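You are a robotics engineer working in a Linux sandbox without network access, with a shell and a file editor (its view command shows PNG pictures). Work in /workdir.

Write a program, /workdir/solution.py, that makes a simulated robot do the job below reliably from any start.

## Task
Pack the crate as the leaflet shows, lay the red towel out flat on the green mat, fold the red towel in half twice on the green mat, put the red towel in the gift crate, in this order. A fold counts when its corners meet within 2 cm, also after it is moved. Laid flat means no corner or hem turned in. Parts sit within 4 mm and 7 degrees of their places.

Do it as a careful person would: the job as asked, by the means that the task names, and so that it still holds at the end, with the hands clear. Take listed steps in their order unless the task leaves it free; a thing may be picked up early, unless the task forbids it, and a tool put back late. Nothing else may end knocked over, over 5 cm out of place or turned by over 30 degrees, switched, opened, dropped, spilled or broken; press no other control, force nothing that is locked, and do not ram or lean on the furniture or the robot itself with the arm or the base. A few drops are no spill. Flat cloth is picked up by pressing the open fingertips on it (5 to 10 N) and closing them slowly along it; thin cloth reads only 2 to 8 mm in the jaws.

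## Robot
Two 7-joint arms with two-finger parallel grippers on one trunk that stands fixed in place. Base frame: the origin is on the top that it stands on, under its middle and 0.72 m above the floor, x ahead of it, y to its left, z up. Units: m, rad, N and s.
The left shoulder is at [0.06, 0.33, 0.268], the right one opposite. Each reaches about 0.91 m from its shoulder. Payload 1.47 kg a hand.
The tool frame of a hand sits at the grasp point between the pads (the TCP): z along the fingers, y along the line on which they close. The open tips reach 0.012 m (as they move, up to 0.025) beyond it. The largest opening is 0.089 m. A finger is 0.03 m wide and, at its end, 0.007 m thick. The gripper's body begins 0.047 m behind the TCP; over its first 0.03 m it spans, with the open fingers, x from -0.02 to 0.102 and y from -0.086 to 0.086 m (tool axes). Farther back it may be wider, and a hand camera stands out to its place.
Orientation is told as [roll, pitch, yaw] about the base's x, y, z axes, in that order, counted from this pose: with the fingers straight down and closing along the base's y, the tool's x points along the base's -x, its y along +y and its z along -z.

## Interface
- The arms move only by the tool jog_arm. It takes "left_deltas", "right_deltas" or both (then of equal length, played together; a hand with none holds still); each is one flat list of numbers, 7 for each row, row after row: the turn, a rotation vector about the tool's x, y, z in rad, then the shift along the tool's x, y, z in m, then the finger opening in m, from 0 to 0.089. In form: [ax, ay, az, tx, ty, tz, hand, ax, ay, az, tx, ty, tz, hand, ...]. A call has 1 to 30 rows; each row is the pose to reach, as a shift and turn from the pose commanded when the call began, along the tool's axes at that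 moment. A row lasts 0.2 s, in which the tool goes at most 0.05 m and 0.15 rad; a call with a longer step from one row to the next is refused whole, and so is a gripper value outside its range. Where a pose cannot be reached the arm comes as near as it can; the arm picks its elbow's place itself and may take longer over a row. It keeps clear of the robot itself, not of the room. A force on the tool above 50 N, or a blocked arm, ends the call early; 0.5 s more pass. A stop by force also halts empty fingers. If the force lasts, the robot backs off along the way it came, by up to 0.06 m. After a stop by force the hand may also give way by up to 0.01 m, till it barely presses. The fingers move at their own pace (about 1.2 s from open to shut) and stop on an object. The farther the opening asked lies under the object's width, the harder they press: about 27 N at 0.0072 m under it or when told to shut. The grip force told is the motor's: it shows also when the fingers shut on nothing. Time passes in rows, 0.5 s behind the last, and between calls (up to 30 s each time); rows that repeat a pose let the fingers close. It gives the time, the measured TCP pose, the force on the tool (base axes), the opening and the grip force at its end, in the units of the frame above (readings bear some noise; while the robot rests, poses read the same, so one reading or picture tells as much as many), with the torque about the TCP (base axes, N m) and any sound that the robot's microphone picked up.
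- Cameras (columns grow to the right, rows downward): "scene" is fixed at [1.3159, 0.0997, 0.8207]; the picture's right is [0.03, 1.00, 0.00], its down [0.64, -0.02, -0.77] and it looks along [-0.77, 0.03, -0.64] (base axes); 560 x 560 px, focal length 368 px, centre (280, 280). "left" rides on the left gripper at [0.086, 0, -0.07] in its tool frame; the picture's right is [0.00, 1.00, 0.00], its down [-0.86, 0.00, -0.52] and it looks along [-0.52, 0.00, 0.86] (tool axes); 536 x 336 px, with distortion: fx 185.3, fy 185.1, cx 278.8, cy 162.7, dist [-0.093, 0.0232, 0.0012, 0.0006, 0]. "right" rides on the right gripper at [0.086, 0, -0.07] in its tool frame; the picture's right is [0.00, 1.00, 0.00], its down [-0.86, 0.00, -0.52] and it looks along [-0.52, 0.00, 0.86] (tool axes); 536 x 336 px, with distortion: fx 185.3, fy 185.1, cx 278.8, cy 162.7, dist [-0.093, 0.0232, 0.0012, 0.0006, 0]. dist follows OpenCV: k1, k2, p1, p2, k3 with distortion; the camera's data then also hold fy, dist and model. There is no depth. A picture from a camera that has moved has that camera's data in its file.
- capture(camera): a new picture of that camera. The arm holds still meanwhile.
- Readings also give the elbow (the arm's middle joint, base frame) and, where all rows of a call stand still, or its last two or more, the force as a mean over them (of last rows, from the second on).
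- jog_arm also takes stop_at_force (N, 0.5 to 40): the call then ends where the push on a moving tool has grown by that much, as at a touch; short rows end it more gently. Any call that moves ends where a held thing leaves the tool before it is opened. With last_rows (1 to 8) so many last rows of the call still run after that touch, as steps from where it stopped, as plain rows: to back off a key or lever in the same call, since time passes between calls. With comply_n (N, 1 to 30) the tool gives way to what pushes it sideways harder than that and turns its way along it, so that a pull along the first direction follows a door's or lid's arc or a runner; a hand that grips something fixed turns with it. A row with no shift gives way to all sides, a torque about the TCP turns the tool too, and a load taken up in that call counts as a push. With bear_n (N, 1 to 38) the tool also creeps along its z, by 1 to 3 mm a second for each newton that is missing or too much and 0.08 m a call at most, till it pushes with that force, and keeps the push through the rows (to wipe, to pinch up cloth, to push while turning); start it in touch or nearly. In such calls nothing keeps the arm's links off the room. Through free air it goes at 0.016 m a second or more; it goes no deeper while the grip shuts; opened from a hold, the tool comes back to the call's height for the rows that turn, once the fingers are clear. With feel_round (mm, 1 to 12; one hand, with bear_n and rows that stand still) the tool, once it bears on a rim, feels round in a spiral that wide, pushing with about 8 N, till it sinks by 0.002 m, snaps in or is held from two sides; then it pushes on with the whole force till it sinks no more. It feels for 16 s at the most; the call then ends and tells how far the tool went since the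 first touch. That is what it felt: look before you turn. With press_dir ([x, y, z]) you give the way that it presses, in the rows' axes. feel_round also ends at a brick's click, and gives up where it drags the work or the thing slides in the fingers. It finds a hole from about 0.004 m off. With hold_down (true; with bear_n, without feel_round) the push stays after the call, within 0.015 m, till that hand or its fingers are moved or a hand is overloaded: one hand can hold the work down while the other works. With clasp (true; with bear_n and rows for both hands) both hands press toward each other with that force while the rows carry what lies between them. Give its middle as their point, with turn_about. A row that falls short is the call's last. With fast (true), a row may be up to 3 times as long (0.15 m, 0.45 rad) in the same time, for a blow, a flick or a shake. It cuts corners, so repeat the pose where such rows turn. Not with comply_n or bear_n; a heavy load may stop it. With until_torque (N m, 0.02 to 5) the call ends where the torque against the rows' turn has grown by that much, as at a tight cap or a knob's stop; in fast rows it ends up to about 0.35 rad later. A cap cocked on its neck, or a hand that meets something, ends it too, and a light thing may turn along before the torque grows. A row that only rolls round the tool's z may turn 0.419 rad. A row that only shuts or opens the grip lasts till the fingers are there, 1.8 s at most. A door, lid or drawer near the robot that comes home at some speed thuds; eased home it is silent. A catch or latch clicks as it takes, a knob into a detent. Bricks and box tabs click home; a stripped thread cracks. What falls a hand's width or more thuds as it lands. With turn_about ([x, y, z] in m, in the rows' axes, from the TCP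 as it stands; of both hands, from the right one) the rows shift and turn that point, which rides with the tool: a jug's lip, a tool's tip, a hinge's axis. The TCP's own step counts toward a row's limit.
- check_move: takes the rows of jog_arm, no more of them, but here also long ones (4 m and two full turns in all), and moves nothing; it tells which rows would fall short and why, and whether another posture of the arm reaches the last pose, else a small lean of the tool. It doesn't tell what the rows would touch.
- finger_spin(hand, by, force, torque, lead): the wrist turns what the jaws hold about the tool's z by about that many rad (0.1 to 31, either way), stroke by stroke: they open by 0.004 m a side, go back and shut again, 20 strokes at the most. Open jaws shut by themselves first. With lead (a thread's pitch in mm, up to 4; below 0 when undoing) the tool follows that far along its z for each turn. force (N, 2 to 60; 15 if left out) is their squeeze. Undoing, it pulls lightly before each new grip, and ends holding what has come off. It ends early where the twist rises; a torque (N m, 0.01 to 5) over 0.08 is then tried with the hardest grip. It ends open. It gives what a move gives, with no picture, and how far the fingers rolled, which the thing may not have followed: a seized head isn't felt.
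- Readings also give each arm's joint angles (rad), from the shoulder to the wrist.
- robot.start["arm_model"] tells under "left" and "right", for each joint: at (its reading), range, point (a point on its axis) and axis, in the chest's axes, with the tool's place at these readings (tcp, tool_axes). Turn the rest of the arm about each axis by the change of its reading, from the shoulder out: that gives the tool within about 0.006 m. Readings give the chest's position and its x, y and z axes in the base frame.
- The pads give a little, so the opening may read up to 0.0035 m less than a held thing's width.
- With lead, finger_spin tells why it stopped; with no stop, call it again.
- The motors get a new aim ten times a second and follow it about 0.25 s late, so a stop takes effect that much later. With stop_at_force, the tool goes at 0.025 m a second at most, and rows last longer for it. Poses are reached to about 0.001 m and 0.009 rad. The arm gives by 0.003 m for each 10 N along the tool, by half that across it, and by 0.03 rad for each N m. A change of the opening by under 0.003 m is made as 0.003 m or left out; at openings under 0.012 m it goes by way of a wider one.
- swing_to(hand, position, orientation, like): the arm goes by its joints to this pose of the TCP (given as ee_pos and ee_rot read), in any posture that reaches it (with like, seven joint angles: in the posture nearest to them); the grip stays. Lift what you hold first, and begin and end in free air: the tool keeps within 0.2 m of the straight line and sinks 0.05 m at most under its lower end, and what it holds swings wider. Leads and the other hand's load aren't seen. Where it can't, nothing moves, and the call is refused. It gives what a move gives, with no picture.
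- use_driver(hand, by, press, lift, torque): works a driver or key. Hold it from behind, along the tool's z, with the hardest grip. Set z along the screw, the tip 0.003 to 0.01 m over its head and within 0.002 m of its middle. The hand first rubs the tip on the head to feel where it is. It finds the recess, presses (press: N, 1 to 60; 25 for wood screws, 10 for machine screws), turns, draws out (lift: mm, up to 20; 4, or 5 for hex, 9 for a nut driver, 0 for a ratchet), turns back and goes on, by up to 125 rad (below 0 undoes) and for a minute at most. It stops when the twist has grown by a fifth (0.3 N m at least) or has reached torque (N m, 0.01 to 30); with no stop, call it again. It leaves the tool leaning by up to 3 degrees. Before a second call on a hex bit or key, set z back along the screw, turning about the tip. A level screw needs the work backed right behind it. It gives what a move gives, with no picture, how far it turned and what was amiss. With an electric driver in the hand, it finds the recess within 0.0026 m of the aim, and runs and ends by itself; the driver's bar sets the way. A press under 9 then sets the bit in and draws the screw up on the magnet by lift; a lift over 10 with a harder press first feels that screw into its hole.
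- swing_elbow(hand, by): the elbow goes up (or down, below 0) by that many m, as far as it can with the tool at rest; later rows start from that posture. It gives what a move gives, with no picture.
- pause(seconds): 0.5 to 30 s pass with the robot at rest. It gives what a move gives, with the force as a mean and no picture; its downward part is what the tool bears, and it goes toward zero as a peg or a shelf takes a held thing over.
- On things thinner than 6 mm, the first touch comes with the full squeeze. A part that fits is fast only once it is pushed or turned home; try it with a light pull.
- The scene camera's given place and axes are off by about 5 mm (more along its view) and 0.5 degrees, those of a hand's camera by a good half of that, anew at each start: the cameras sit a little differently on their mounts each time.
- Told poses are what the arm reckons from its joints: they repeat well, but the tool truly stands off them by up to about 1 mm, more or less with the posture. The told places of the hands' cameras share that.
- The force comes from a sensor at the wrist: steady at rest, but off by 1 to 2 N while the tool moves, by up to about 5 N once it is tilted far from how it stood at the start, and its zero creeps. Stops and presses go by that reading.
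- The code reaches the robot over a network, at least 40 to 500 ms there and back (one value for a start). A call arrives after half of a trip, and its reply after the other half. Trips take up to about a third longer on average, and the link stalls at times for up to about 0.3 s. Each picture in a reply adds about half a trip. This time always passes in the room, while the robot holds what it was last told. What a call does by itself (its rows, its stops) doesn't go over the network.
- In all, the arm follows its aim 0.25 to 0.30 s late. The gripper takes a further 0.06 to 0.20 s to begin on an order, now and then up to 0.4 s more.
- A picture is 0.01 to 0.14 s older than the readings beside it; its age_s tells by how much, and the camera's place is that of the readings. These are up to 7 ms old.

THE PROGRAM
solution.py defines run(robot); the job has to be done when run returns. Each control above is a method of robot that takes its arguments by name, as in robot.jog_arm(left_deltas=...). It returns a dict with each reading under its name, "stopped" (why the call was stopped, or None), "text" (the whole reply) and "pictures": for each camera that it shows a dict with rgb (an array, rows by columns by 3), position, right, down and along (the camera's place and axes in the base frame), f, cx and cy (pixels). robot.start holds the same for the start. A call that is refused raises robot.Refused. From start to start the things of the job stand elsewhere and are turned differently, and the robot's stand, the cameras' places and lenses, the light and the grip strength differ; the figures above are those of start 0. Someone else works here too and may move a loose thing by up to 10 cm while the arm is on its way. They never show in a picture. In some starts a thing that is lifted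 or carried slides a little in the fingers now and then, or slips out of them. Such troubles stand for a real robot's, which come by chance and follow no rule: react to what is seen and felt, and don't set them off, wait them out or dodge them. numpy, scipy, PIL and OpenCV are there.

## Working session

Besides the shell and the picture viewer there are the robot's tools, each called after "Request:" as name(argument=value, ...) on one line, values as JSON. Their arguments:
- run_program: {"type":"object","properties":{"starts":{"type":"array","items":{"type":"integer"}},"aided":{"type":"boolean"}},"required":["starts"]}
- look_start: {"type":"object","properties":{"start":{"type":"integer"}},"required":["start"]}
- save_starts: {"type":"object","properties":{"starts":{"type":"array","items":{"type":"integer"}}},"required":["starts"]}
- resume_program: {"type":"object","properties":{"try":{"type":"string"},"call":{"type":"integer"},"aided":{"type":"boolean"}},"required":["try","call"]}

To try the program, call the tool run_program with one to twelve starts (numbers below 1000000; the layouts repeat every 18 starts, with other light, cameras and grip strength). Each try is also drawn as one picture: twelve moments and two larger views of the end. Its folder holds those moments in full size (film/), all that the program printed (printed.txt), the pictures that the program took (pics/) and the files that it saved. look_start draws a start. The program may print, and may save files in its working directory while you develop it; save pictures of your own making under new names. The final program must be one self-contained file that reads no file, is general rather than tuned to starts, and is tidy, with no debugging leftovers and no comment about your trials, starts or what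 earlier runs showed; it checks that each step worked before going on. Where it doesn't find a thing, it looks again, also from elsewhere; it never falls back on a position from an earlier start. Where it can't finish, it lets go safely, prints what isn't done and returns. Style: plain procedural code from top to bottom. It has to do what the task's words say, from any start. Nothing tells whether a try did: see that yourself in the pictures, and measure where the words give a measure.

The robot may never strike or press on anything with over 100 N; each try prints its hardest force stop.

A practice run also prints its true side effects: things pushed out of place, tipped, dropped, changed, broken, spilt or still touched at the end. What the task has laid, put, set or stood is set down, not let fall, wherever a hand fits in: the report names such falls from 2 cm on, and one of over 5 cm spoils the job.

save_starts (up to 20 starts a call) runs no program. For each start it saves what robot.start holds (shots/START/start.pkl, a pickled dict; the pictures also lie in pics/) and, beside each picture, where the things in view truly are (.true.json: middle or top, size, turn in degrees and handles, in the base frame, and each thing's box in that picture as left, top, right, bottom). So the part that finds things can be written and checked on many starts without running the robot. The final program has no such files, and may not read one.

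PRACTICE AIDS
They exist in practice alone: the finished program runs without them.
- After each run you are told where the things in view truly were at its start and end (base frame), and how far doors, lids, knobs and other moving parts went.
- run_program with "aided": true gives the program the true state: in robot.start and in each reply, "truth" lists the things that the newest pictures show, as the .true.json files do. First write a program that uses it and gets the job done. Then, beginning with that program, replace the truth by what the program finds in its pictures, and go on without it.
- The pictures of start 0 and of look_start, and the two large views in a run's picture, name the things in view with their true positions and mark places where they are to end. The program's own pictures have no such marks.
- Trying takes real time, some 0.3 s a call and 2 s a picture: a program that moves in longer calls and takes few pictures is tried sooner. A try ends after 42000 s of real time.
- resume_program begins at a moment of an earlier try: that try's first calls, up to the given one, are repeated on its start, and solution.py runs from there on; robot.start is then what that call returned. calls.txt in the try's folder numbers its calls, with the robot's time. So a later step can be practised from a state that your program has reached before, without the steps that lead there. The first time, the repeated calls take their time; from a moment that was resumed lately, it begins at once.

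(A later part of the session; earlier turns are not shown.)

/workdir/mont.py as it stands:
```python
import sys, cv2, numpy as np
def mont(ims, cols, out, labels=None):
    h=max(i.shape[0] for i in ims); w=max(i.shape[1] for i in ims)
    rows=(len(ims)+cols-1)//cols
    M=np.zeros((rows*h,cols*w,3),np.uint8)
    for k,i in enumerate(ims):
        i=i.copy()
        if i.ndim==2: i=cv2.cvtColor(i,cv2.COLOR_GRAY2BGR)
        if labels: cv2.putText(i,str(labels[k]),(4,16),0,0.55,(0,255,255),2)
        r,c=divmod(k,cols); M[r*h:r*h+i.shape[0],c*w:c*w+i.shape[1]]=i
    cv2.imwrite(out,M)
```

```bash
cd /workdir && cat dev/t19.py; cat dev/off.py | head -80; cat dev/ed.py
```

```text
from off import *
import time
def cases(limit=2):
    out=[]
    for d in sorted(glob.glob('/workdir/runs/1[2-9][0-9]_start*')):
        run=os.path.basename(d)
        if not os.path.exists(d+'/cal.pkl') or not os.path.exists(d+'/log.txt'): continue
        N=noted(run,r'^# (spotted|located)',4); last=[]
        for a,b in zip(N[::2],N[1::2]):
            name=' '.join(a[0].split()[2:-2]); m=re.search(r'\[\(\[.*',b[0])
            if name not in TINS or not m: continue
            t=eval(m.group(0))[0]; T=np.array(t[0]); v=np.array([float(x) for x in re.findall(r'-?\d+\.?\d*',b[0])[:3]])
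            if sum(norm(T-q)<0.01 for q in last)>=1 or norm(v-T)>0.3: continue
            last.append(T); out.append((run,name,a[2],T,t[2]))
    return out
def test(sel=lambda c:True):
    for c in filter(sel,cases()):
        run,name,fs,T,tilt=c; noted(run,'xxxx'); P=[load(f) for f in fs]; around=np.mean([p['told'][0] for p in P],0); t=time.time(); res=[]
        for k in range(2):
            s,m,ax=spot_pose(P,name,around,0.3); res.append('%.2f err %2d tilt %2d'%(s,norm(m-T)*1e3,np.degrees(np.arccos(abs(ax[2,2])))))
        print(run,name,T,tilt,'|',*res,'rim %.2f'%refine_tin(P,name,m,MAT_TOP)[1],'%.1fs'%(time.time()-t))
spot_pose.__globals__['note']=lambda *a:0
if __name__=='__main__': test()
import sys; sys.path.insert(0,'/workdir')
from dev.h import *
import json,os
from mont import mont
state.update(mount={h:np.zeros(6) for h in HANDS},gains={h:np.ones(3) for h in HANDS})
def load(f):
    d=json.load(open(f[:-4]+'.json')); d['rgb']=cv2.imread(f)[:,:,::-1]
    p=prepared(d,'left' if 'left' in f else 'right'); p['file']=f; return p
def loadrun(run): return [load(f) for f in sorted(glob.glob(f'/workdir/runs/{run}/pics/*.png')) if 'scene' not in f]
def truth(s):
    T={}
    for f in glob.glob(f'/workdir/shots/{s%18}/pics/*.true.json'):
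        for t in json.load(open(f))['things']:
            p=np.array(t.get('centre',t.get('top'))); L=T.setdefault(t['name'],[])
            if not any(np.allclose(p,q) for q in L): L.append(p)
    return T
def overlay(pic,items,sc=2):
    im=cv2.resize(pic['rgb'][:,:,::-1].clip(0,255).astype(np.uint8),None,fx=sc,fy=sc,interpolation=cv2.INTER_CUBIC)
    for outline,frame,colour in items:
        v,f,q,n,w=find_edges(pic,outline,frame,colour,1.5); uv=project(pic,frame[0]+outline[:,0]@frame[1].T)
        for a,b,o in zip(uv[v],q[v],f[v]):
            cv2.circle(im,tuple(np.round((a+.5)*sc-.5).astype(int).tolist()),1,(255,0,0),-1)
            if o: cv2.circle(im,tuple(np.round((b+.5)*sc-.5).astype(int).tolist()),1,(0,0,255),-1)
    return im
def noted(run,rx,n=1):
    "for each note that matches: (line, call, files of the last n captures)"
    fs=sorted(glob.glob(f'/workdir/runs/{run}/pics/*.png'),key=lambda f:int(os.path.basename(f).split('_')[0]))[3:]; k=0; out=[]
    cal=f'/workdir/dev/cal/{run.split("start")[1]}.pkl'
    cal=f'/workdir/runs/{run}/cal.pkl' if os.path.exists(f'/workdir/runs/{run}/cal.pkl') else cal
    if os.path.exists(cal): state.update(pickle.load(open(cal,'rb')))
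    for l in open(f'/workdir/runs/{run}/log.txt'):
        if l[:1].isdigit(): call=int(l.split()[0]); k+=l.split()[1]=='capture'
        elif re.search(rx,l): out.append((l.strip(),call,fs[k-n:k]))
    return out
def bgr(p): return p['rgb'][:,:,::-1].clip(0,255).astype(np.uint8)
class R:
    def note(s,*a): print(*a[2:],end=' ')
state['robot']=R(); state['chance']=np.random.default_rng(0)
"tiny editor for src/: replace whole functions or strings"
import re
class F:
    def __init__(s,p): s.p='/workdir/src/'+p; s.s=open(s.p).read()
    def sub(s,name,new):
        m=re.search(r'^def %s\(.*?(?=^def |^# -----|^[A-Z_]+(, [A-Z_]+)* = |\Z)'%name,s.s,re.S|re.M); assert m,name
        s.s=s.s[:m.start()]+(new.strip('\n')+'\n\n\n' if new else '')+s.s[m.end():]; return s
    def rep(s,a,b):
        assert s.s.count(a)==1,(s.s.count(a),a); s.s=s.s.replace(a,b); return s
    def __enter__(s): return s
    def __exit__(s,t,*a):
        if t is None: open(s.p,'w').write(s.s.rstrip('\n')+'\n')
```

```bash
cd /workdir && sed -n 1,330p src/e_towel.py
```

```text
# ---------------------------------------------------------------- seeing the towel

TOWEL = np.array([0.395, 0.275])
PITCH = 0.028           # of the flowers in a row; the rows run along the long hems
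MAP_CELL = 0.002


def disc(radius):
    return cv2.getStructuringElement(cv2.MORPH_ELLIPSE, (2 * radius + 1,) * 2)


def largest_part(mask):
    parts, count = ndimage.label(mask)
    return parts == 1 + np.argmax(np.bincount(parts.ravel(), minlength=2)[1:])


def cloth_on(picture, points):
    """Which points of a grid with 2 mm between them the towel covers, its white flowers included."""
    hue, saturation, value = np.moveaxis(picture["hsv"], -1, 0)
    red = coloured(picture, "red") & picture["free"]
    pale = (saturation < 0.45) & (value > 0.55) & ~coloured(picture, "green") & picture["free"]
    red, pale = np.moveaxis(sample(np.dstack([red, pale]), project(picture, points)) > 0.5, -1, 0)
    red = cv2.morphologyEx(red.astype(np.uint8), cv2.MORPH_OPEN, disc(1))
    parts, count = ndimage.label(cv2.morphologyEx(pale.astype(np.uint8), cv2.MORPH_OPEN, disc(2)))
    flowers = (np.bincount(parts.ravel()) < 200)[parts]
    cloth = cv2.morphologyEx(red | flowers, cv2.MORPH_CLOSE, disc(5))
    return ndimage.binary_fill_holes(largest_part(cloth & cv2.dilate(red, disc(7))))


def towel_map(aside=0.0):
    """A grid on the table, the towel's part of it and the picture, taken by the left hand from above."""
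    centre = on_mat(0, 0.035)
    eye = at_height(centre, 0.36) + way(aside, 0)
    make_room("left", eye)
    travel("left", *drawn_in("left", *viewpoint(eye, heading(way(0, -1)), 0.2)), 0.2, OPEN)
    cells, picture = grid(centre, 0.4, MAP_CELL) + (MAT_TOP + 0.002) * UP, look("left")
    cloth = cloth_on(picture, cells)
    if cloth.sum() * MAP_CELL ** 2 < 0.005:
        raise Trouble("the towel is not in sight")
    note("map", corners())
    return cells, cloth, picture


def right_angles(cells, cloth):
    """The points where the outline is like a flat corner, each with the way into the cloth and its misfit."""
    offsets = grid((0, 0), 0.032, MAP_CELL)
    apart = np.linalg.norm(offsets, axis=-1)
    ways, misfits = [along(angle) for angle in np.radians(np.arange(0, 360, 6))], []
    for inward in ways:
        wedge = expit((offsets @ inward - np.abs(offsets @ np.cross(UP, inward))) / 0.0007)
        weights = (apart < 0.033) / (apart + 0.012)
        wrong = cv2.filter2D(cloth.astype(np.float32), -1, weights * (1 - 2 * wedge)) + (weights * wedge).sum()
        misfits.append(wrong / (weights * wedge).sum())
    least, which = np.min(misfits, 0), np.argmin(misfits, 0)
    tips = (least < 0.35) & (least == ndimage.minimum_filter(least, 21))
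    return [(tip, ways[number], misfit) for tip, number, misfit in zip(cells[tips], which[tips], least[tips])]


def flowers_on(cells, cloth, picture):
    rgb = sample(picture["rgb"], project(picture, cells))
    pale = rgb[..., 1] / (rgb[..., 0] + 10)
    low, high = np.percentile(pale[cloth], [25, 97])
    pale = np.clip((pale - low) / (high - low), 0, 1) * cloth
    blobs = ndimage.gaussian_filter(pale, 2.0) - ndimage.gaussian_filter(pale, 4.0)
    tops = (blobs == ndimage.maximum_filter(blobs, footprint=disc(5))) & (blobs > 0.12)
    weights = np.maximum(blobs, 0)[..., None] ** 2
    sums = cv2.filter2D(np.dstack([cells * weights, weights]), -1, disc(3) * 1.0)[tops]
    return sums[:, :3] / sums[:, 3:]


def row_share(flowers, start, end, across):
    """The share of a line beside which a row of flowers lies open to view, as along an uncovered long hem."""
    spots = (flowers - start) @ np.c_[unit(end - start), across]
    spots = spots[(spots[:, 1] > -0.02) & (spots[:, 1] < 0.055)]
    gaps = spots[None] - spots[:, None]
    linked = (np.abs(np.linalg.norm(gaps, axis=-1) - PITCH) < 0.0025) & (gaps[..., 0] > 0.86 * PITCH)
    beyond = np.arange(0.02, norm(end - start) - 0.02, 0.005)[:, None] - spots[linked.any(1), 0]
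    return ((beyond > 0) & (beyond < PITCH)).any(1).mean()


def height_at(place, pictures):
    """The height at which both pictures show the same pattern, for what the first shows at a place."""
    eye = camera(pictures[0])[0]
    heights = np.arange(0, 0.08, 0.003)
    patch = (grid(place, 0.018, MAP_CELL) + place[2] * UP).reshape(-1, 3)
    patches = eye + (1 - heights / eye[2])[:, None, None] * (patch - eye)
    reds = [sample(cv2.GaussianBlur(coloured(picture, "red") * 1.0, (0, 0), 1.0), project(picture, patches))
            for picture in pictures]
    return heights[np.argmin(((reds[0] - reds[1]) ** 2).sum(1))]


def frame_of(cells, cloth):
    """The middle of the least rectangle round the towel, its axes (the first along the mat) and its sides."""
    near = state["mat"][2]
    middle, sides, angle = cv2.minAreaRect(cells[cloth][:, :2].astype(np.float32))
    yaw = near + wrap(np.radians(angle) - near, np.pi / 2)
    axes = np.array([along(yaw), along(yaw - np.pi / 2)])
    spread = cells[cloth] @ axes.T
    low, high = np.percentile(spread, [1.5, 98.5], axis=0)
    return at_height((low + high) / 2 @ axes, MAT_TOP), axes, (high - low) / 0.97


# ---------------------------------------------------------------- taking hold of it

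PRESS = 6.5
RIDGE = 0.013           # how far the fingers close while they press
TIP_DEPTH = 0.018       # of a pinch across a corner, from its tip
NO_LEAN = np.zeros(3)


def reaching(hand, place, facing, lean=NO_LEAN, level=False):
    """Fingers down with the camera on the side of facing, tipped by lean and as the reach asks.

    With level, the reach does not lift one fingertip above the other.
    """
    out = facing if level else unit(at_height(place - SHOULDER[hand], 0))
    for more in sorted(np.arange(-1.3, 1.31, 0.05), key=lambda more: abs(more - 0.01)):
        axes = tool_axes(heading(-facing), lean + more * out)
        body = min((place + axes @ [x, y, -0.047])[2] for x, y in ((0, 0.086), (0, -0.086), (0.102, 0)))
        if 0.205 < wrist_reach(hand, place, axes) < (0.71 if level else 0.66) and body > 0.015:
            return axes
    raise Trouble(f"the {hand} hand cannot reach the towel")


def can_pinch(hand, place):
    """Whether a place is in reach, and clear of the crate, the leaflet and the table's edge."""
    u, v = (place - on_mat(0, 0)) @ np.c_[way(1, 0), way(0, 1)]
    return 0.17 < norm((place - SHOULDER[hand])[:2]) < 0.72 and -0.25 < u < 0.205 and -0.19 < v < 0.185


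def clear_away(hand):
    back_off(hand)
    if hand == "right" and aim(hand)[0][2] < SAFE_HEIGHT - 0.01:
        stand_by(hand)
    else:
        park(hand)


def make_room(hand, place):
    """Sends the other hand away if it is idle and near a place that this one is to go to."""
    other = OTHER[hand]
    if not holds_cloth(other) and norm((aim(other)[0] - place)[:2]) < 0.27:
        clear_away(other)


def approach(hand, place, axes, width):
    """Goes to a pose low over the mat; from far off, by way of the place past the leaflet."""
    make_room(hand, place)
    if hand == "right" and norm((aim(hand)[0] - on_mat(0, 0))[:2]) > 0.45:
        stand_by(hand)
    travel(hand, place, axes, 0.12, width)


def shut_on_cloth(hand):
    """Fingers that meet a thick fold stop too soon; a second bite holds it firmly."""
    set_fingers(hand, 0.0)
    if grip_force(hand) < 18:
        set_fingers(hand, opening(hand) + 0.005)
        set_fingers(hand, 0.0)


def touch_mat(hand, tips):
    """Lowers fingertips that reach that far beyond the grasp point till they touch the cloth."""
    return descend(hand, tips + 0.015, 3.0) or descend(hand, tips - 0.008, 3.0, step=0.0015)


def gather(hand, middle, facing, span, above=0.045, toward=NO_LEAN):
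    """Presses the open fingertips on the cloth to both sides of middle, and closes them along it."""
    axes = reaching(hand, at_height(middle, 0.03), facing, level=True)

    def row(width, z):
        return at_height(middle, z) + (span - width) / 2 * toward - tip_length(width) * axes[:, 2], axes, width

    approach(hand, *row(span, above))
    touch_mat(hand, tip_length(span))
    widths = [span, span, *np.linspace(span, RIDGE, max(int(span / 0.006), 6)), RIDGE]
    for _ in range(2):
        z = (aim(hand)[0] + tip_length(opening(hand)) * axes[:, 2])[2]
        play({hand: [row(width, z) for width in widths]}, bear_n=PRESS, press_dir=list(-axes[2]))
        widths = [width for width in widths if width < opening(hand) - 0.004]
        if "left the tool" not in (state["now"]["stopped"] or "") or not widths:
            break
    rise(hand, aim(hand)[0][2] + 0.0065)     # the table's drag would hold the fingers back
    shut_on_cloth(hand)
    rise(hand, aim(hand)[0][2] + 0.01)
    note("gathered", hand, mm(middle), opening(hand), grip_force(hand))


def holds_cloth(hand):
    return state["asked"][hand] == 0 and opening(hand) > 0.0004


def pinch(hand, middle, facing, span, **options):
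    if not can_pinch(hand, middle):
        raise Trouble(f"the {hand} hand cannot reach the towel")
    for more in (0.0, 0.008):
        gather(hand, middle + more * unit(on_mat(0, 0) - middle), facing, min(span + more, OPEN), **options)
        if opening(hand) > 0.0014:
            return
    raise Trouble(f"the {hand} hand did not get hold of the towel")


def carry(goals, step=0.03):
    """Moves hands that hold the towel together, in straight lines, to their (place, axes)."""
    count = max(len(line(aim(hand), goal, step)) for hand, goal in goals.items())
    stopped = play({hand: line(aim(hand), goal, count=count) for hand, goal in goals.items()})
    if stopped or not all(map(holds_cloth, goals)):
        raise Trouble("the towel could not be carried on")
    for hand in goals:
        raise_elbow(hand)


def facing_of(hand):
    return -along(yaw_and_lean(aim(hand)[1])[0])


def overhang(axes):
    """How far the lean of a hand takes the cloth in its fingertips off the place under the grasp point."""
    return 0.02 * (axes[:, 2] + UP)


def held_at(hand):
    return aim(hand)[0] + overhang(aim(hand)[1])


def hold_out(right, direction, length, step=0.03, facings=None):
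    """Carries the towel till the right hand holds it at right and the left one that far from there.

    The hands turn with the line between them, unless they are told which way to face.
    """
    twist = turn((heading(direction) - heading(held_at("left") - held_at("right"))) * UP)
    facings, goals = facings or [twist @ facing_of(hand) for hand in HANDS], {}
    for hand, place, facing in zip(HANDS, (right + length * unit(direction), right), facings):
        axes = reaching(hand, place, facing)
        goals[hand] = place - overhang(axes), axes
    carry(goals, step)


def tighten(step=0.01):
    """Draws the hands apart till the towel pulls at them; gives the length of cloth between them."""
    direction = unit(held_at("left") - held_at("right"))
    slack = (force("right") - force("left")) @ direction / 2
    while norm(held_at("left") - held_at("right")) < norm(TOWEL):
        move("left", aim("left")[0] + step * direction)
        if not all(map(holds_cloth, HANDS)):
            break
        if (force("right") - force("left")) @ direction / 2 > slack + 0.9:
            note("taut", round(norm(held_at("left") - held_at("right")), 3), corners())
            return norm(held_at("left") - held_at("right"))
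    raise Trouble("the towel does not hang from both hands")


def let_go(hands=HANDS, width=0.04):
    play({hand: [(*aim(hand), width)] for hand in hands})
    play({hand: line(aim(hand), (aim(hand)[0] - 0.07 * aim(hand)[1][:, 2], aim(hand)[1]), count=3)
          for hand in hands})


def back_off(hand):
    """Takes a hand that leans toward its own base outward, to where it can stand upright."""
    place, axes = aim(hand)
    out = at_height(place - SHOULDER[hand], 0)
    if norm(out) < 0.26:
        move(hand, at_height(SHOULDER[hand] + 0.26 * unit(out), max(place[2], 0.12)))


def put_down():
    """Lays whatever the hands still hold of the towel on the mat, and takes the right arm out of the way."""
    lifted = [hand for hand in HANDS if holds_cloth(hand) and aim(hand)[0][2] > 0.09]
    if len(lifted) == 2:
        for z in (0.35, 0.06):
            play({hand: line(aim(hand), (place, reaching(hand, place, facing_of(hand))), count=25)
                  for hand, place in zip(HANDS, (on_mat(0.07, 0.07, z), on_mat(-0.14, -0.11, z)))})
    for hand in HANDS[::-1]:
        if lifted != [hand] and state["asked"][hand] < 0.03:
            let_go([hand])
    if lifted != ["right"]:
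        clear_away("right")
    if lifted != ["left"]:
        back_off("left")
    if len(lifted) == 1:
        drag_out(lifted[0])
    if lifted == ["right"]:
        clear_away("right")


def drag_out(hand):
    """Trails the towel down along the mat with one hand, so that its lowest corner comes to lie free."""
    start, end = ((-0.14, 0.04), (0.15, 0.07)) if hand == "left" else ((-0.05, 0.1), (-0.1, -0.15))
    facing = way(0, 1) if hand == "left" else way(1, 0)
    park(OTHER[hand])
    move(hand, *raised(hand, *aim(hand), 0.48))
    for place in (on_mat(*start, 0.48), on_mat(*start, 0.33), on_mat(*end, 0.05)):
        travel(hand, place, reaching(hand, place, facing), 0.0)
    let_go([hand], 0.06)


# ---------------------------------------------------------------- laying it flat

ROUNDS = 30
CORNERS = np.array([[1, -1], [-1, -1], [1, 1], [-1, 1]])    # near left, near right, far left, far right
FLAT_GAPS = np.array([0.0105, 0.0105, 0.0075, 0.0075])      # the corners that were held keep a slight curl
HANGING_END = 0.44   # the height at which the right hand takes the end of the hanging towel


def base_in_way():
    """Whether the left arm's base stands right by the mat; else the mat's far side is hard to reach."""
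    return distance_of("left", state["mat"]) < 0.45


def hanging_place(z):
    return on_mat(-0.15, 0.02, z) if base_in_way() else on_mat(0.08, -0.1, z)


def pointing(hand):
    """The way that a hand points when it holds the towel in the air."""
    return bearing_of(hand, hanging_place(0)) - (hand == "left") * (1.0 if base_in_way() else 0.35)


def level_hand(hand, lean=1.4):
    return tool_axes(pointing(hand) + np.pi, lean * along(pointing(hand)))


def hanging_tips(picture, top):
    """The towel's points that seem to hang farthest from top, taken to lie in the upright plane under it."""
    eye = camera(picture)[0]
    across = np.cross(UP, unit(at_height(top - eye, 0)))
    plane = (top + np.arange(-0.2, 0.2, MAP_CELL)[:, None] * across
             - np.arange(0, 0.65, MAP_CELL)[:, None, None] * UP)
    cloth = cloth_on(picture, plane)
```

```bash
cd /workdir && sed -n 330,600p src/e_towel.py; cat src/f_fold.py
```

```text
    cloth = cloth_on(picture, plane)
    if cloth.sum() < 200 or plane[cloth][:, 2].max() < eye[2] - 0.05:
        return []
    apart = np.linalg.norm(plane - top, axis=-1) * cloth
    tips = (apart == ndimage.maximum_filter(apart, 11)) & (apart > apart.max() - 0.05)
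    return list(plane[tips][np.argsort(-apart[tips])])


def matched_point(pictures, seen):
    """Moves a point along the last picture's line of sight to where all show the same pattern round it."""
    eye = camera(pictures[-1])[0]
    offsets = grid((0, 0), 0.04, MAP_CELL).reshape(-1, 3)
    patch = seen + offsets[:, :1] * np.cross(UP, unit(seen - eye)) + offsets[:, 1:2] * UP
    scales = np.arange(0.45, 1.55, 0.01)
    patches = eye + scales[:, None, None] * (patch - eye)
    reds = [sample(cv2.GaussianBlur(coloured(picture, "red") * 1.0, (0, 0), 2.5), project(picture, patches))
            for picture in pictures]
    weights = np.exp(-(offsets ** 2).sum(1) / (2 * 0.016 ** 2))
    unlike = sum((red - reds[-1]) ** 2 @ weights for red in reds[:-1])
    return eye + scales[np.argmin(unlike)] * (seen - eye)


def lowest_corner():
    """Lowers the hanging towel till its end is in front of the right hand, and finds that corner."""
    ahead, aside = along(pointing("right")), along(pointing("right") + np.pi / 2)
    view = hanging_place(HANGING_END) - 0.17 * ahead
    travel("right", view, level_hand("right"), 0.0, OPEN)
    for _ in range(4):
        tips = hanging_tips(look("right"), pose("left")[0])
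        down = min(tips[0][2] - HANGING_END if tips else 0.12, aim("left")[0][2] - HANGING_END - 0.2)
        if down < 0.025:
            break
        carry({"left": (aim("left")[0] - down * UP, aim("left")[1])}, step=0.015)
    top, pictures = pose("left")[0], []
    for side in (-0.05, 0.05, 0.0):
        move("right", view + side * aside)
        pictures.append(look("right"))
    tips = hanging_tips(pictures[-1], top)
    if not tips:
        raise Trouble("the towel does not hang from the hand")
    return max((matched_point(pictures, tip) for tip in tips), key=lambda tip: norm(tip - top))


def take_lowest():
    """Takes the lowest corner of the towel that the left hand holds up; gives the length between."""
    for _ in range(3):
        state["now"] = state["robot"].pause(seconds=2.0)
        tip = lowest_corner()
        length = norm(pose("left")[0] - tip)
        note("lowest", mm(tip), length, corners())
        if length < 0.28:
            raise Trouble("the towel hangs in a bunch")
        grip = tip + 0.012 * UP
        lean = np.interp(grip[2], [0.33, 0.41, 0.5], [1.1, 1.4, 1.6])     # keeps the wrist above the leaflet
        before = grip - 0.09 * along(pointing("right"))
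        move("right", before, level_hand("right", lean))
        move("right", grip, step=0.02)
        shut_on_cloth("right")
        if holds_cloth("right"):
            return length
        move("right", before, width=OPEN)
    raise Trouble("the hanging corner was missed")


def pinch_corner(hand, tip, inward):
    """Takes a corner by its two hems. The left camera looks away from its base, the right one at the cloth."""
    facing = inward * np.sign(inward @ (tip - SHOULDER[hand])) if hand == "left" else inward
    pinch(hand, tip + TIP_DEPTH * inward, facing, 0.075, above=0.07)


def take_free_corner(cells, cloth, picture):
    """The left hand takes the point of the outline that is most like a corner lying alone on the mat."""
    pictures, middle = [picture, towel_map(0.12)[2]], cells[cloth].mean(0)

    def doubt(corner):
        tip, inward, misfit = corner
        return (height_at(tip + 0.012 * inward, pictures) + 0.07 * misfit - 0.1 * norm(tip - middle)
                + 0.01 * times_tried(tip))

    free = [corner for corner in right_angles(cells, cloth) if can_pinch("left", corner[0] + TIP_DEPTH * corner[1])]
    if not free:
        inner = cells[cv2.erode(cloth.astype(np.uint8), disc(5)) > 0]
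        nearest = min(inner, key=lambda cell: norm(cell - on_mat(0, 0.05)))
        free = [(nearest, unit(middle - on_mat(0, 0.05)), 1.0)]
    tip, inward, _ = min(free, key=doubt)
    state["tried"].append(tip)
    pinch_corner("left", tip, inward)


def lay_down(right, direction, length, drop, last=0.0):
    """Trails the towel, which hangs down by drop, toward the robot, till right is only last away.

    One that is not laid out in full lands farther off, so that its lower hem is still drawn smooth.
    """
    back = np.cross(direction, UP)
    path = (drop, drop + 0.1, 0.03), (drop, drop, 0.02), (0.05, 0.065, 0.02)
    if last:
        path = (drop + 0.055, drop + 0.1, 0.03), (drop + 0.055, drop, 0.02), (0.2, 0.17, 0.02), (last, 0.16, 0.02)
    for far, z, step in (*path, (last, 0.038, 0.012)):
        hold_out(at_height(right + far * back, z), direction, length, step)
    note("laid", corners())


def lay_by_diagonal(view):
    """Hangs the towel up by a corner, takes the lowest one too, and lays it down doubled between them.

    The right hand keeps its corner.
    """
    start, end, slant = (-0.22, -0.1), (-0.235, -0.175), way(1, 0)
    if base_in_way():
        start, end, slant = (-0.28, -0.07), (-0.125, -0.22), way(0.64, 0.77)
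    take_free_corner(*view)
    travel("left", hanging_place(0.87), level_hand("left", 1.55), 0.5)
    length = take_lowest()
    hold_out(on_mat(*start, 0.38), slant, max(length - 0.07, 0.25), facings=(-slant, slant))
    lay_down(on_mat(*end), slant, tighten() - 0.022, 0.22)
    let_go(["left"], 0.05)
    back_off("left")


def arms_clear(right, left):
    """Whether the right hand gets to its place without coming under the left arm."""
    arm = at_height(left - SHOULDER["left"], 0)
    out = at_height(right - SHOULDER["left"], 0)
    return norm(out - np.clip(out @ arm / (arm @ arm), 0, 1) * arm) > 0.15 and np.cross(out, arm)[2] > 0


def open_hem(cells, cloth, picture):
    """The ends, right and left, of the best long hem that no other layer covers, and the way across it."""
    flowers, corners_seen = flowers_on(cells, cloth, picture), right_angles(cells, cloth)
    ends = {hand: [end for end in corners_seen if can_pinch(hand, end[0] + TIP_DEPTH * end[1])
                   and times_tried(end[0]) < 2] for hand in HANDS}
    if holds_cloth("right"):
        held = at_height(aim("right")[0], cells[0, 0, 2])
        ends["right"] = [end for end in ends["right"] if norm(end[0] - held) > 0.1]
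        ends["right"].append((held, unit(cells[cloth].mean(0) - held), None))
    best, least = None, 0.5
    for right, left in product(ends["right"], ends["left"]):
        length, hem = norm(left[0] - right[0]), unit(left[0] - right[0])
        if 0.29 < length < 0.41 and min(right[1] @ hem, -left[1] @ hem) > 0.3 and arms_clear(right[0], left[0]):
            across = np.cross(UP, hem) * np.sign(np.cross(hem, right[1] + left[1])[2])
            share = row_share(flowers, right[0], left[0], across)
            far = ((right[0] + left[0]) / 2 - on_mat(0, 0)) @ way(-0.5, 0.87)
            doubt = 0.7 * (1 - share) + left[2] + (right[2] or 0.13) + 1.5 * max(0, 0.375 - length) - 0.8 * far
            note("pair", mm(right[0]), mm(left[0]), round(share, 2), round(doubt, 2)) if share > 0.5 else 0
            if share > 0.65 and doubt < least:
                best, least = (right, left, across), doubt
    return best


def lay_by_hem(right, left, across):
    """Hangs the towel up by a long hem and lays it down, which leaves the other long hem flat and free.

    Taken by such a flat hem, it is laid in its place on the mat; else askew, where both hands reach.
    """
    length, hem = norm(left[0] - right[0]), unit(left[0] - right[0])
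    flat = length > TOWEL[0] - 0.016 and max(left[2], right[2] or 1.0) < 0.15 and abs(left[1] @ right[1]) < 0.4
    note("hem", mm(right[0]), mm(left[0]), flat)
    state["tried"] += [left[0]]
    if holds_cloth("right") and right[2]:
        let_go(["right"])
    for hand, (tip, inward, misfit), side in (("left", left, -1), ("right", right, 1)):
        if flat:
            pinch(hand, tip + 0.017 * side * hem + 0.014 * across, side * hem, 0.04)
        elif misfit:
            pinch_corner(hand, tip, inward)
    carry({hand: raised(hand, *aim(hand), 0.2) for hand in HANDS})
    state["tried"] = []
    if flat:
        hold_out(on_mat(-0.19, -0.02, 0.36), way(0.93, 0.37), length - 0.048)
        length = tighten(0.005) - 0.001
        lay_down(on_mat(-0.008 - length / 2, -0.075), way(1, 0.03), length, 0.258)
    else:
        hold_out(on_mat(-0.2, -0.06, 0.43), way(0.75, 0.66), length - 0.05)
        end, slant = ((-0.1, -0.215), 0.4) if base_in_way() else ((-0.175, -0.195), 0.1)
        lay_down(on_mat(*end), unit(way(1, slant)), tighten() - 0.01, 0.255, 0.09)
    let_go(width=0.05)
    back_off("left")
    stand_by("right")


def smooth_corner(hand, corner, inward, facing):
    """Strokes a corner's tip outward with the shut fingers and pats it down."""
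    axes = reaching(hand, at_height(corner, 0.03), facing)
    lowest = 0.007 * abs(axes[2, 1]) + 0.015 * abs(axes[2, 0])

    def above(depth, gap):
        return at_height(corner + depth * inward, MAT_TOP + lowest + gap) - tip_length(0) * axes[:, 2]

    approach(hand, above(0.13, 0.06), axes, 0.0)
    move(hand, above(0.11, 0.005), step=0.015)
    move(hand, above(0.008, 0.004), step=0.01)
    descend(hand, above(0, -0.008)[2], 3.0, step=0.001)
    move(hand, aim(hand)[0] - 0.06 * axes[:, 2])
    note("smoothed", hand, mm(corner), corners())


def smooth_corners(cells, cloth, gaps):
    """Strokes out the corners that are amiss."""
    middle, axes, _ = frame_of(cells, cloth)
    far = np.percentile((cells[cloth] - middle) @ axes[1], 98.5) + 0.004
    for side, end in CORNERS[gaps > 0.85 * FLAT_GAPS]:
        corner = middle + side * (TOWEL[0] / 2 - 0.008) * axes[0] + (far - (end < 0) * TOWEL[1]) * axes[1]
        hand = "right" if side < 0 and (end < 0 or not base_in_way()) else "left"
        inward = -unit(end * axes[1] + 0.3 * side * axes[0])
        while distance_of(hand, corner) < 0.09:
            corner = corner + 0.002 * inward
        smooth_corner(hand, corner, inward, axes[1])
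        back_off(hand)
        if hand == "right":
            stand_by(hand)


def corner_gaps(cells, cloth):
    """How much is missing from each corner of the towel's outline or, at a near one, from its width."""
    middle, axes, sides = frame_of(cells, cloth)
    gaps = []
    for signs in CORNERS:
        out = signs * ((cells[cloth] - middle) @ axes.T) - sides / 2
        width = np.clip(1 - abs(out[:, 0] + 0.028) / 0.02, 0, 1).sum() * MAP_CELL ** 2 / 0.02
        out = out[(out > -0.06).all(1)]
        gap = (out.max(0).sum() - out.sum(1).max()) / 2 ** 0.5 if len(out) else 1.0
        gaps.append(max(gap, (signs[1] < 0) * (TOWEL[1] - width)))
    return np.array(gaps)


def spread_out(cells, cloth, short):
    """Whether the towel lies on the mat as a rectangle that lacks no more than short of its length and width."""
    middle, _, sides = frame_of(cells, cloth)
    full = cloth.sum() * MAP_CELL ** 2 / sides.prod()
    if full > 0.9: note("spread", mm(middle), sides, round(full, 3), corner_gaps(cells, cloth))
    extent = np.abs((cells[cloth] - on_mat(0, 0)) @ np.c_[way(1, 0), way(0, 1)]).max(0)
    return (sides > TOWEL - short).all() and full > 0.95 and (extent < np.array(MAT_SIZE) / 2 + 0.015).all()


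def lay_out():
    """Goes on spreading the towel till it lies flat; gives its map."""
    smoothed, troubled = 0, False
    for _ in range(ROUNDS):
        try:
            if troubled:
                put_down()
            troubled, held = False, holds_cloth("right")
            view = cells, cloth, _ = towel_map(0.03 if held else 0.0)
            if not held and spread_out(cells, cloth, np.array([0.02, 0.04])):
                gaps = np.where(CORNERS[:, 0] > 0, *(corner_gaps(*towel_map(aside)[:2]) for aside in (0.16, -0.16)))
                note("gaps", gaps)
                if spread_out(cells, cloth, 0.016) and (gaps < FLAT_GAPS + 0.0016 * smoothed).all():
                    return view
                if smoothed < 2:
                    smoothed += 1
                    smooth_corners(cells, cloth, gaps)
                    continue
            smoothed, hem = 0, open_hem(*view)
            if hem:
                lay_by_hem(*hem)
            elif held:
                put_down()
            else:
                lay_by_diagonal(view)
        except Trouble as trouble:
            print("Once more:", trouble)
            note("TROUBLE", trouble, corners())
            troubled = True
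    raise Trouble("the towel could not be laid flat")
# ---------------------------------------------------------------- folding it and putting it away

def fold_once(cells, cloth, picture):
    """Lifts the towel by the ends of its middle row, so that the halves hang together, and trails them down."""
    middle, axes, sides = frame_of(cells, cloth)
    flowers = (flowers_on(cells, cloth, picture) - middle) @ axes.T
    for hand, side in zip(HANDS, (1, -1)):
        end = np.array([side * (sides[0] / 2 - 0.018), 0.0])
        row = flowers[(abs(flowers - end) < (0.06, 0.013)).all(1), 1]
        end[1] = row.mean() if len(row) else 0.0
        pinch(hand, middle + end @ axes, axes[0], 0.05)
    direction, forth = unit(way(1, 0.06)), unit(way(0.06, -1))
    half = norm(held_at("left") - held_at("right")) / 2 * direction
    for far, z, leans, step in (
            (0.12, 0.14, (-0.3, -0.45), 0.03), (0.17, 0.19, (-0.5, -0.65), 0.03), (0.175, 0.16, (-0.5, -0.65), 0.03),
            (0.11, 0.115, (-0.3, -0.5), 0.015), (0.035, 0.04, (0.2, -0.2), 0.02), (0.0, 0.036, (0.4, -0.1), 0.006)):
        centre = on_mat(-0.018, -0.035, z) - far * forth
        carry({hand: (place, reaching(hand, place, direction, lean * forth))
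               for hand, place, lean in zip(HANDS, (centre + half, centre - half), leans)}, step)
        if z > 0.18:
            state["now"] = state["robot"].pause(seconds=1.5)
    note("ONCE", corners())


def fold_again():
    """The left hand takes its end of the first fold round to the other end, which turns that half over."""
    left, right = (at_height(aim(hand)[0], 0) for hand in HANDS)
    centre, half = (left + right) / 2, (left - right) / 2
    let_go(["right"], 0.028)
    stand_by("right")
    park("right")
    for angle, z, lean in ((0.25, 0.075, 0.15), (0.6, 0.075, 0.0), (1.0, 0.07, 0.0), (1.4, 0.06, 0.2),
                           (1.8, 0.056, 0.4), (2.2, 0.056, 0.5), (2.6, 0.056, 0.5), (2.9, 0.056, 0.5),
                           (np.pi + 0.03, 0.056, 0.5)):
        place = centre + np.cos(angle) * half + 0.95 * np.sin(angle) * np.cross(half, UP) + z * UP
        facing = turn(-angle * UP) @ unit(half)
        axes = reaching("left", place, facing, lean * np.cross(UP, facing))
        carry({"left": (place, axes)}, 0.016 if angle < 2.7 else 0.008)
    let_go(["left"], 0.02)


def check_fold(cells, cloth, most=0.01):
    """The frame of the folded towel. Corners that do not meet make its outline too large."""
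    frame = _, _, sides = frame_of(cells, cloth)
    excess = sides - TOWEL / 2
    note("FOLD", mm(frame[0]), excess, round(cloth.sum() * MAP_CELL ** 2 / sides.prod(), 3), corner_gaps(cells, cloth), rel())
    if (excess > most).any() or excess.min() < -0.015:
        raise Trouble("the corners of the folded towel do not meet")
    return frame


def open_corner(cells, cloth, picture):
    """The folded towel's outermost corner, and where the flowers lie from it along the towel's axes."""
    axes = frame_of(cells, cloth)[1]
    corner = cells[cloth][np.argmax(cells[cloth] @ axes.T @ (-1, 0.35))]
    return corner, (flowers_on(cells, cloth, picture) - corner) @ axes.T


def top_slide(before, after):
    """How far the top layer's flowers have slid from the outermost corner, and how well they then match."""
    before, after = before[(abs(before) < (0.14, 0.122)).all(1)] @ (1, 1j), after @ (1, 1j)

    def match(guess):
        moved = before * np.exp(1j * guess[2]) + complex(*guess[:2])
        return np.exp(-(abs(moved[:, None] - after).min(1, initial=1.0) / 0.006) ** 2).mean()

    best = max(product(np.arange(-0.008, 0.025, 0.002), np.arange(-0.016, 0.037, 0.002),
                       np.arange(-0.12, 0.13, 0.02)), key=lambda guess: match(guess) - 0.5 * norm(guess[:2]))
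    return np.array(best[:2]), match(best)


def clamp_fold():
    """Takes all four layers at the middle of the last fold: one finger pins them, the other turns the fold up.

    Gives the flowers as they lay before.
    """
    flowers = None
    for number, bite in enumerate((0.02, 0.017, 0.023, 0.015, 0.02, 0.026, 0.034)):
        view = towel_map(-0.1)
        middle, (out, far), sides = check_fold(*view[:2])
        flowers = open_corner(*view)[1] if flowers is None else flowers
        edge = middle + sides[0] / 2 * out
        travel("left", *viewpoint(at_height(edge, 0.2) + 0.05 * far, heading(-far), 0.1), 0.1, OPEN)
        cells = grid(edge, 0.1, MAP_CELL) + (MAT_TOP + 0.006) * UP
        band = (np.abs((cells - edge) @ np.c_[out, far]) < (0.016, 0.025)).all(-1)
        edge = edge + (cloth_on(look("left"), cells)[band].mean() - 0.5) * 0.032 * out
        note("edge", mm(edge), bite)
        gather("left", edge + (0.004 - bite / 2) * out, far, bite + 0.008, toward=-out)
        if 0.0035 < opening("left") < 0.0065 or (number > 3 and opening("left") > 0.0028):
            return flowers
        let_go(["left"], 0.03)
    raise Trouble("the folded towel was not caught by all its layers")


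def crate_view():
    return drawn_in("left", *viewpoint(at_height(shifted(state["crate"], 0, BAY_Y), 0.23), heading(way(0, -1)), 0.4))


def bay_map():
    """A grid round the large compartment, the towel's part of it and the picture."""
    state["asked"]["left"] = OPEN
    look_at_crate(crate_view)
    cells, picture = grid(shifted(state["crate"], 0, BAY_Y), 0.2, MAP_CELL) + (FLOOR + 0.006) * UP, look("left")
    picture["free"] &= ~coloured(picture, "wood")
    return cells, cloth_on(picture, cells), picture


def in_bay(cells, reach):
    """Which cells lie within that reach, along and across, of the large compartment's middle."""
    middle, axes = level_frame(shifted(state["crate"], 0, BAY_Y))
    return (np.abs((cells - middle) @ axes)[..., :2] < reach).all(-1)


def stow():
    """Draws the folded towel by its last fold over the crate's wall into the large compartment."""
    look_at_crate(crate_view)
    flowers = clamp_fold()
    for x, z, lean, step in ((0.295, 0.06, 0.1, 0.015), (0.185, 0.095, 0.25, 0.02), (0.065, 0.095, 0.25, 0.015),
                             (-0.025, 0.08, 0.25, 0.012), (-0.072, 0.06, 0.1, 0.01), (-0.089, 0.046, 0.0, 0.008)):
        place, yaw = at_height(shifted(state["crate"], x, BAY_Y), z), state["crate"][2]
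        carry({"left": (place, reaching("left", place, along(yaw + np.pi / 2), lean * along(yaw)))}, step)
        note("SEE", x, look("left") and rel(), opening("left"))
    let_go(["left"], 0.036)
    square_up(flowers)


def square_up(flowers):
    """Checks the towel in the crate. A top layer that has slid is drawn back with the fingertips."""
    for draws_left in (2, 1, 0):
        view = cells, cloth, _ = bay_map()
        if not cloth.any() or in_bay(cells[cloth], (0.122, 0.1)).mean() < 0.99:
            raise Trouble("the towel does not lie in the crate")
        axes = check_fold(cells, cloth, (0.013, 0.016))[1]      # from so near, the thick folds look wider
        corner, flowers_now = open_corner(*view)
        slide, match = top_slide(flowers, flowers_now)
        note("slide", mm(corner), slide, round(match, 2))
        if match > 0.75 and norm(slide) < (0.0085 if draws_left else 0.012):
            return
        if match < 0.75 or not draws_left:
            raise Trouble("the corners of the towel no longer meet")
        spot = corner + (slide + (0.055, -0.05)) @ axes
        travel("left", at_height(spot, 0.06), tool_axes(heading(-axes[1])), 0.1, 0.0)
        descend("left", 0.028, 1.0, step=0.001)
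        move("left", aim("left")[0] - slide @ axes, step=0.003)
        rise("left", 0.1)


def take_back():
    """Fetches a towel that lies badly in the crate back onto the mat."""
    cells, cloth, _ = bay_map()
    inner = cells[(cv2.erode(cloth.astype(np.uint8), disc(8)) > 0) & in_bay(cells, (0.07, 0.06))]
    if len(inner):
        middle = inner[np.argmin(np.linalg.norm(inner - inner.mean(0), axis=1))]
        gather("left", middle, along(state["crate"][2] + np.pi / 2), 0.05)
        put_down()
```

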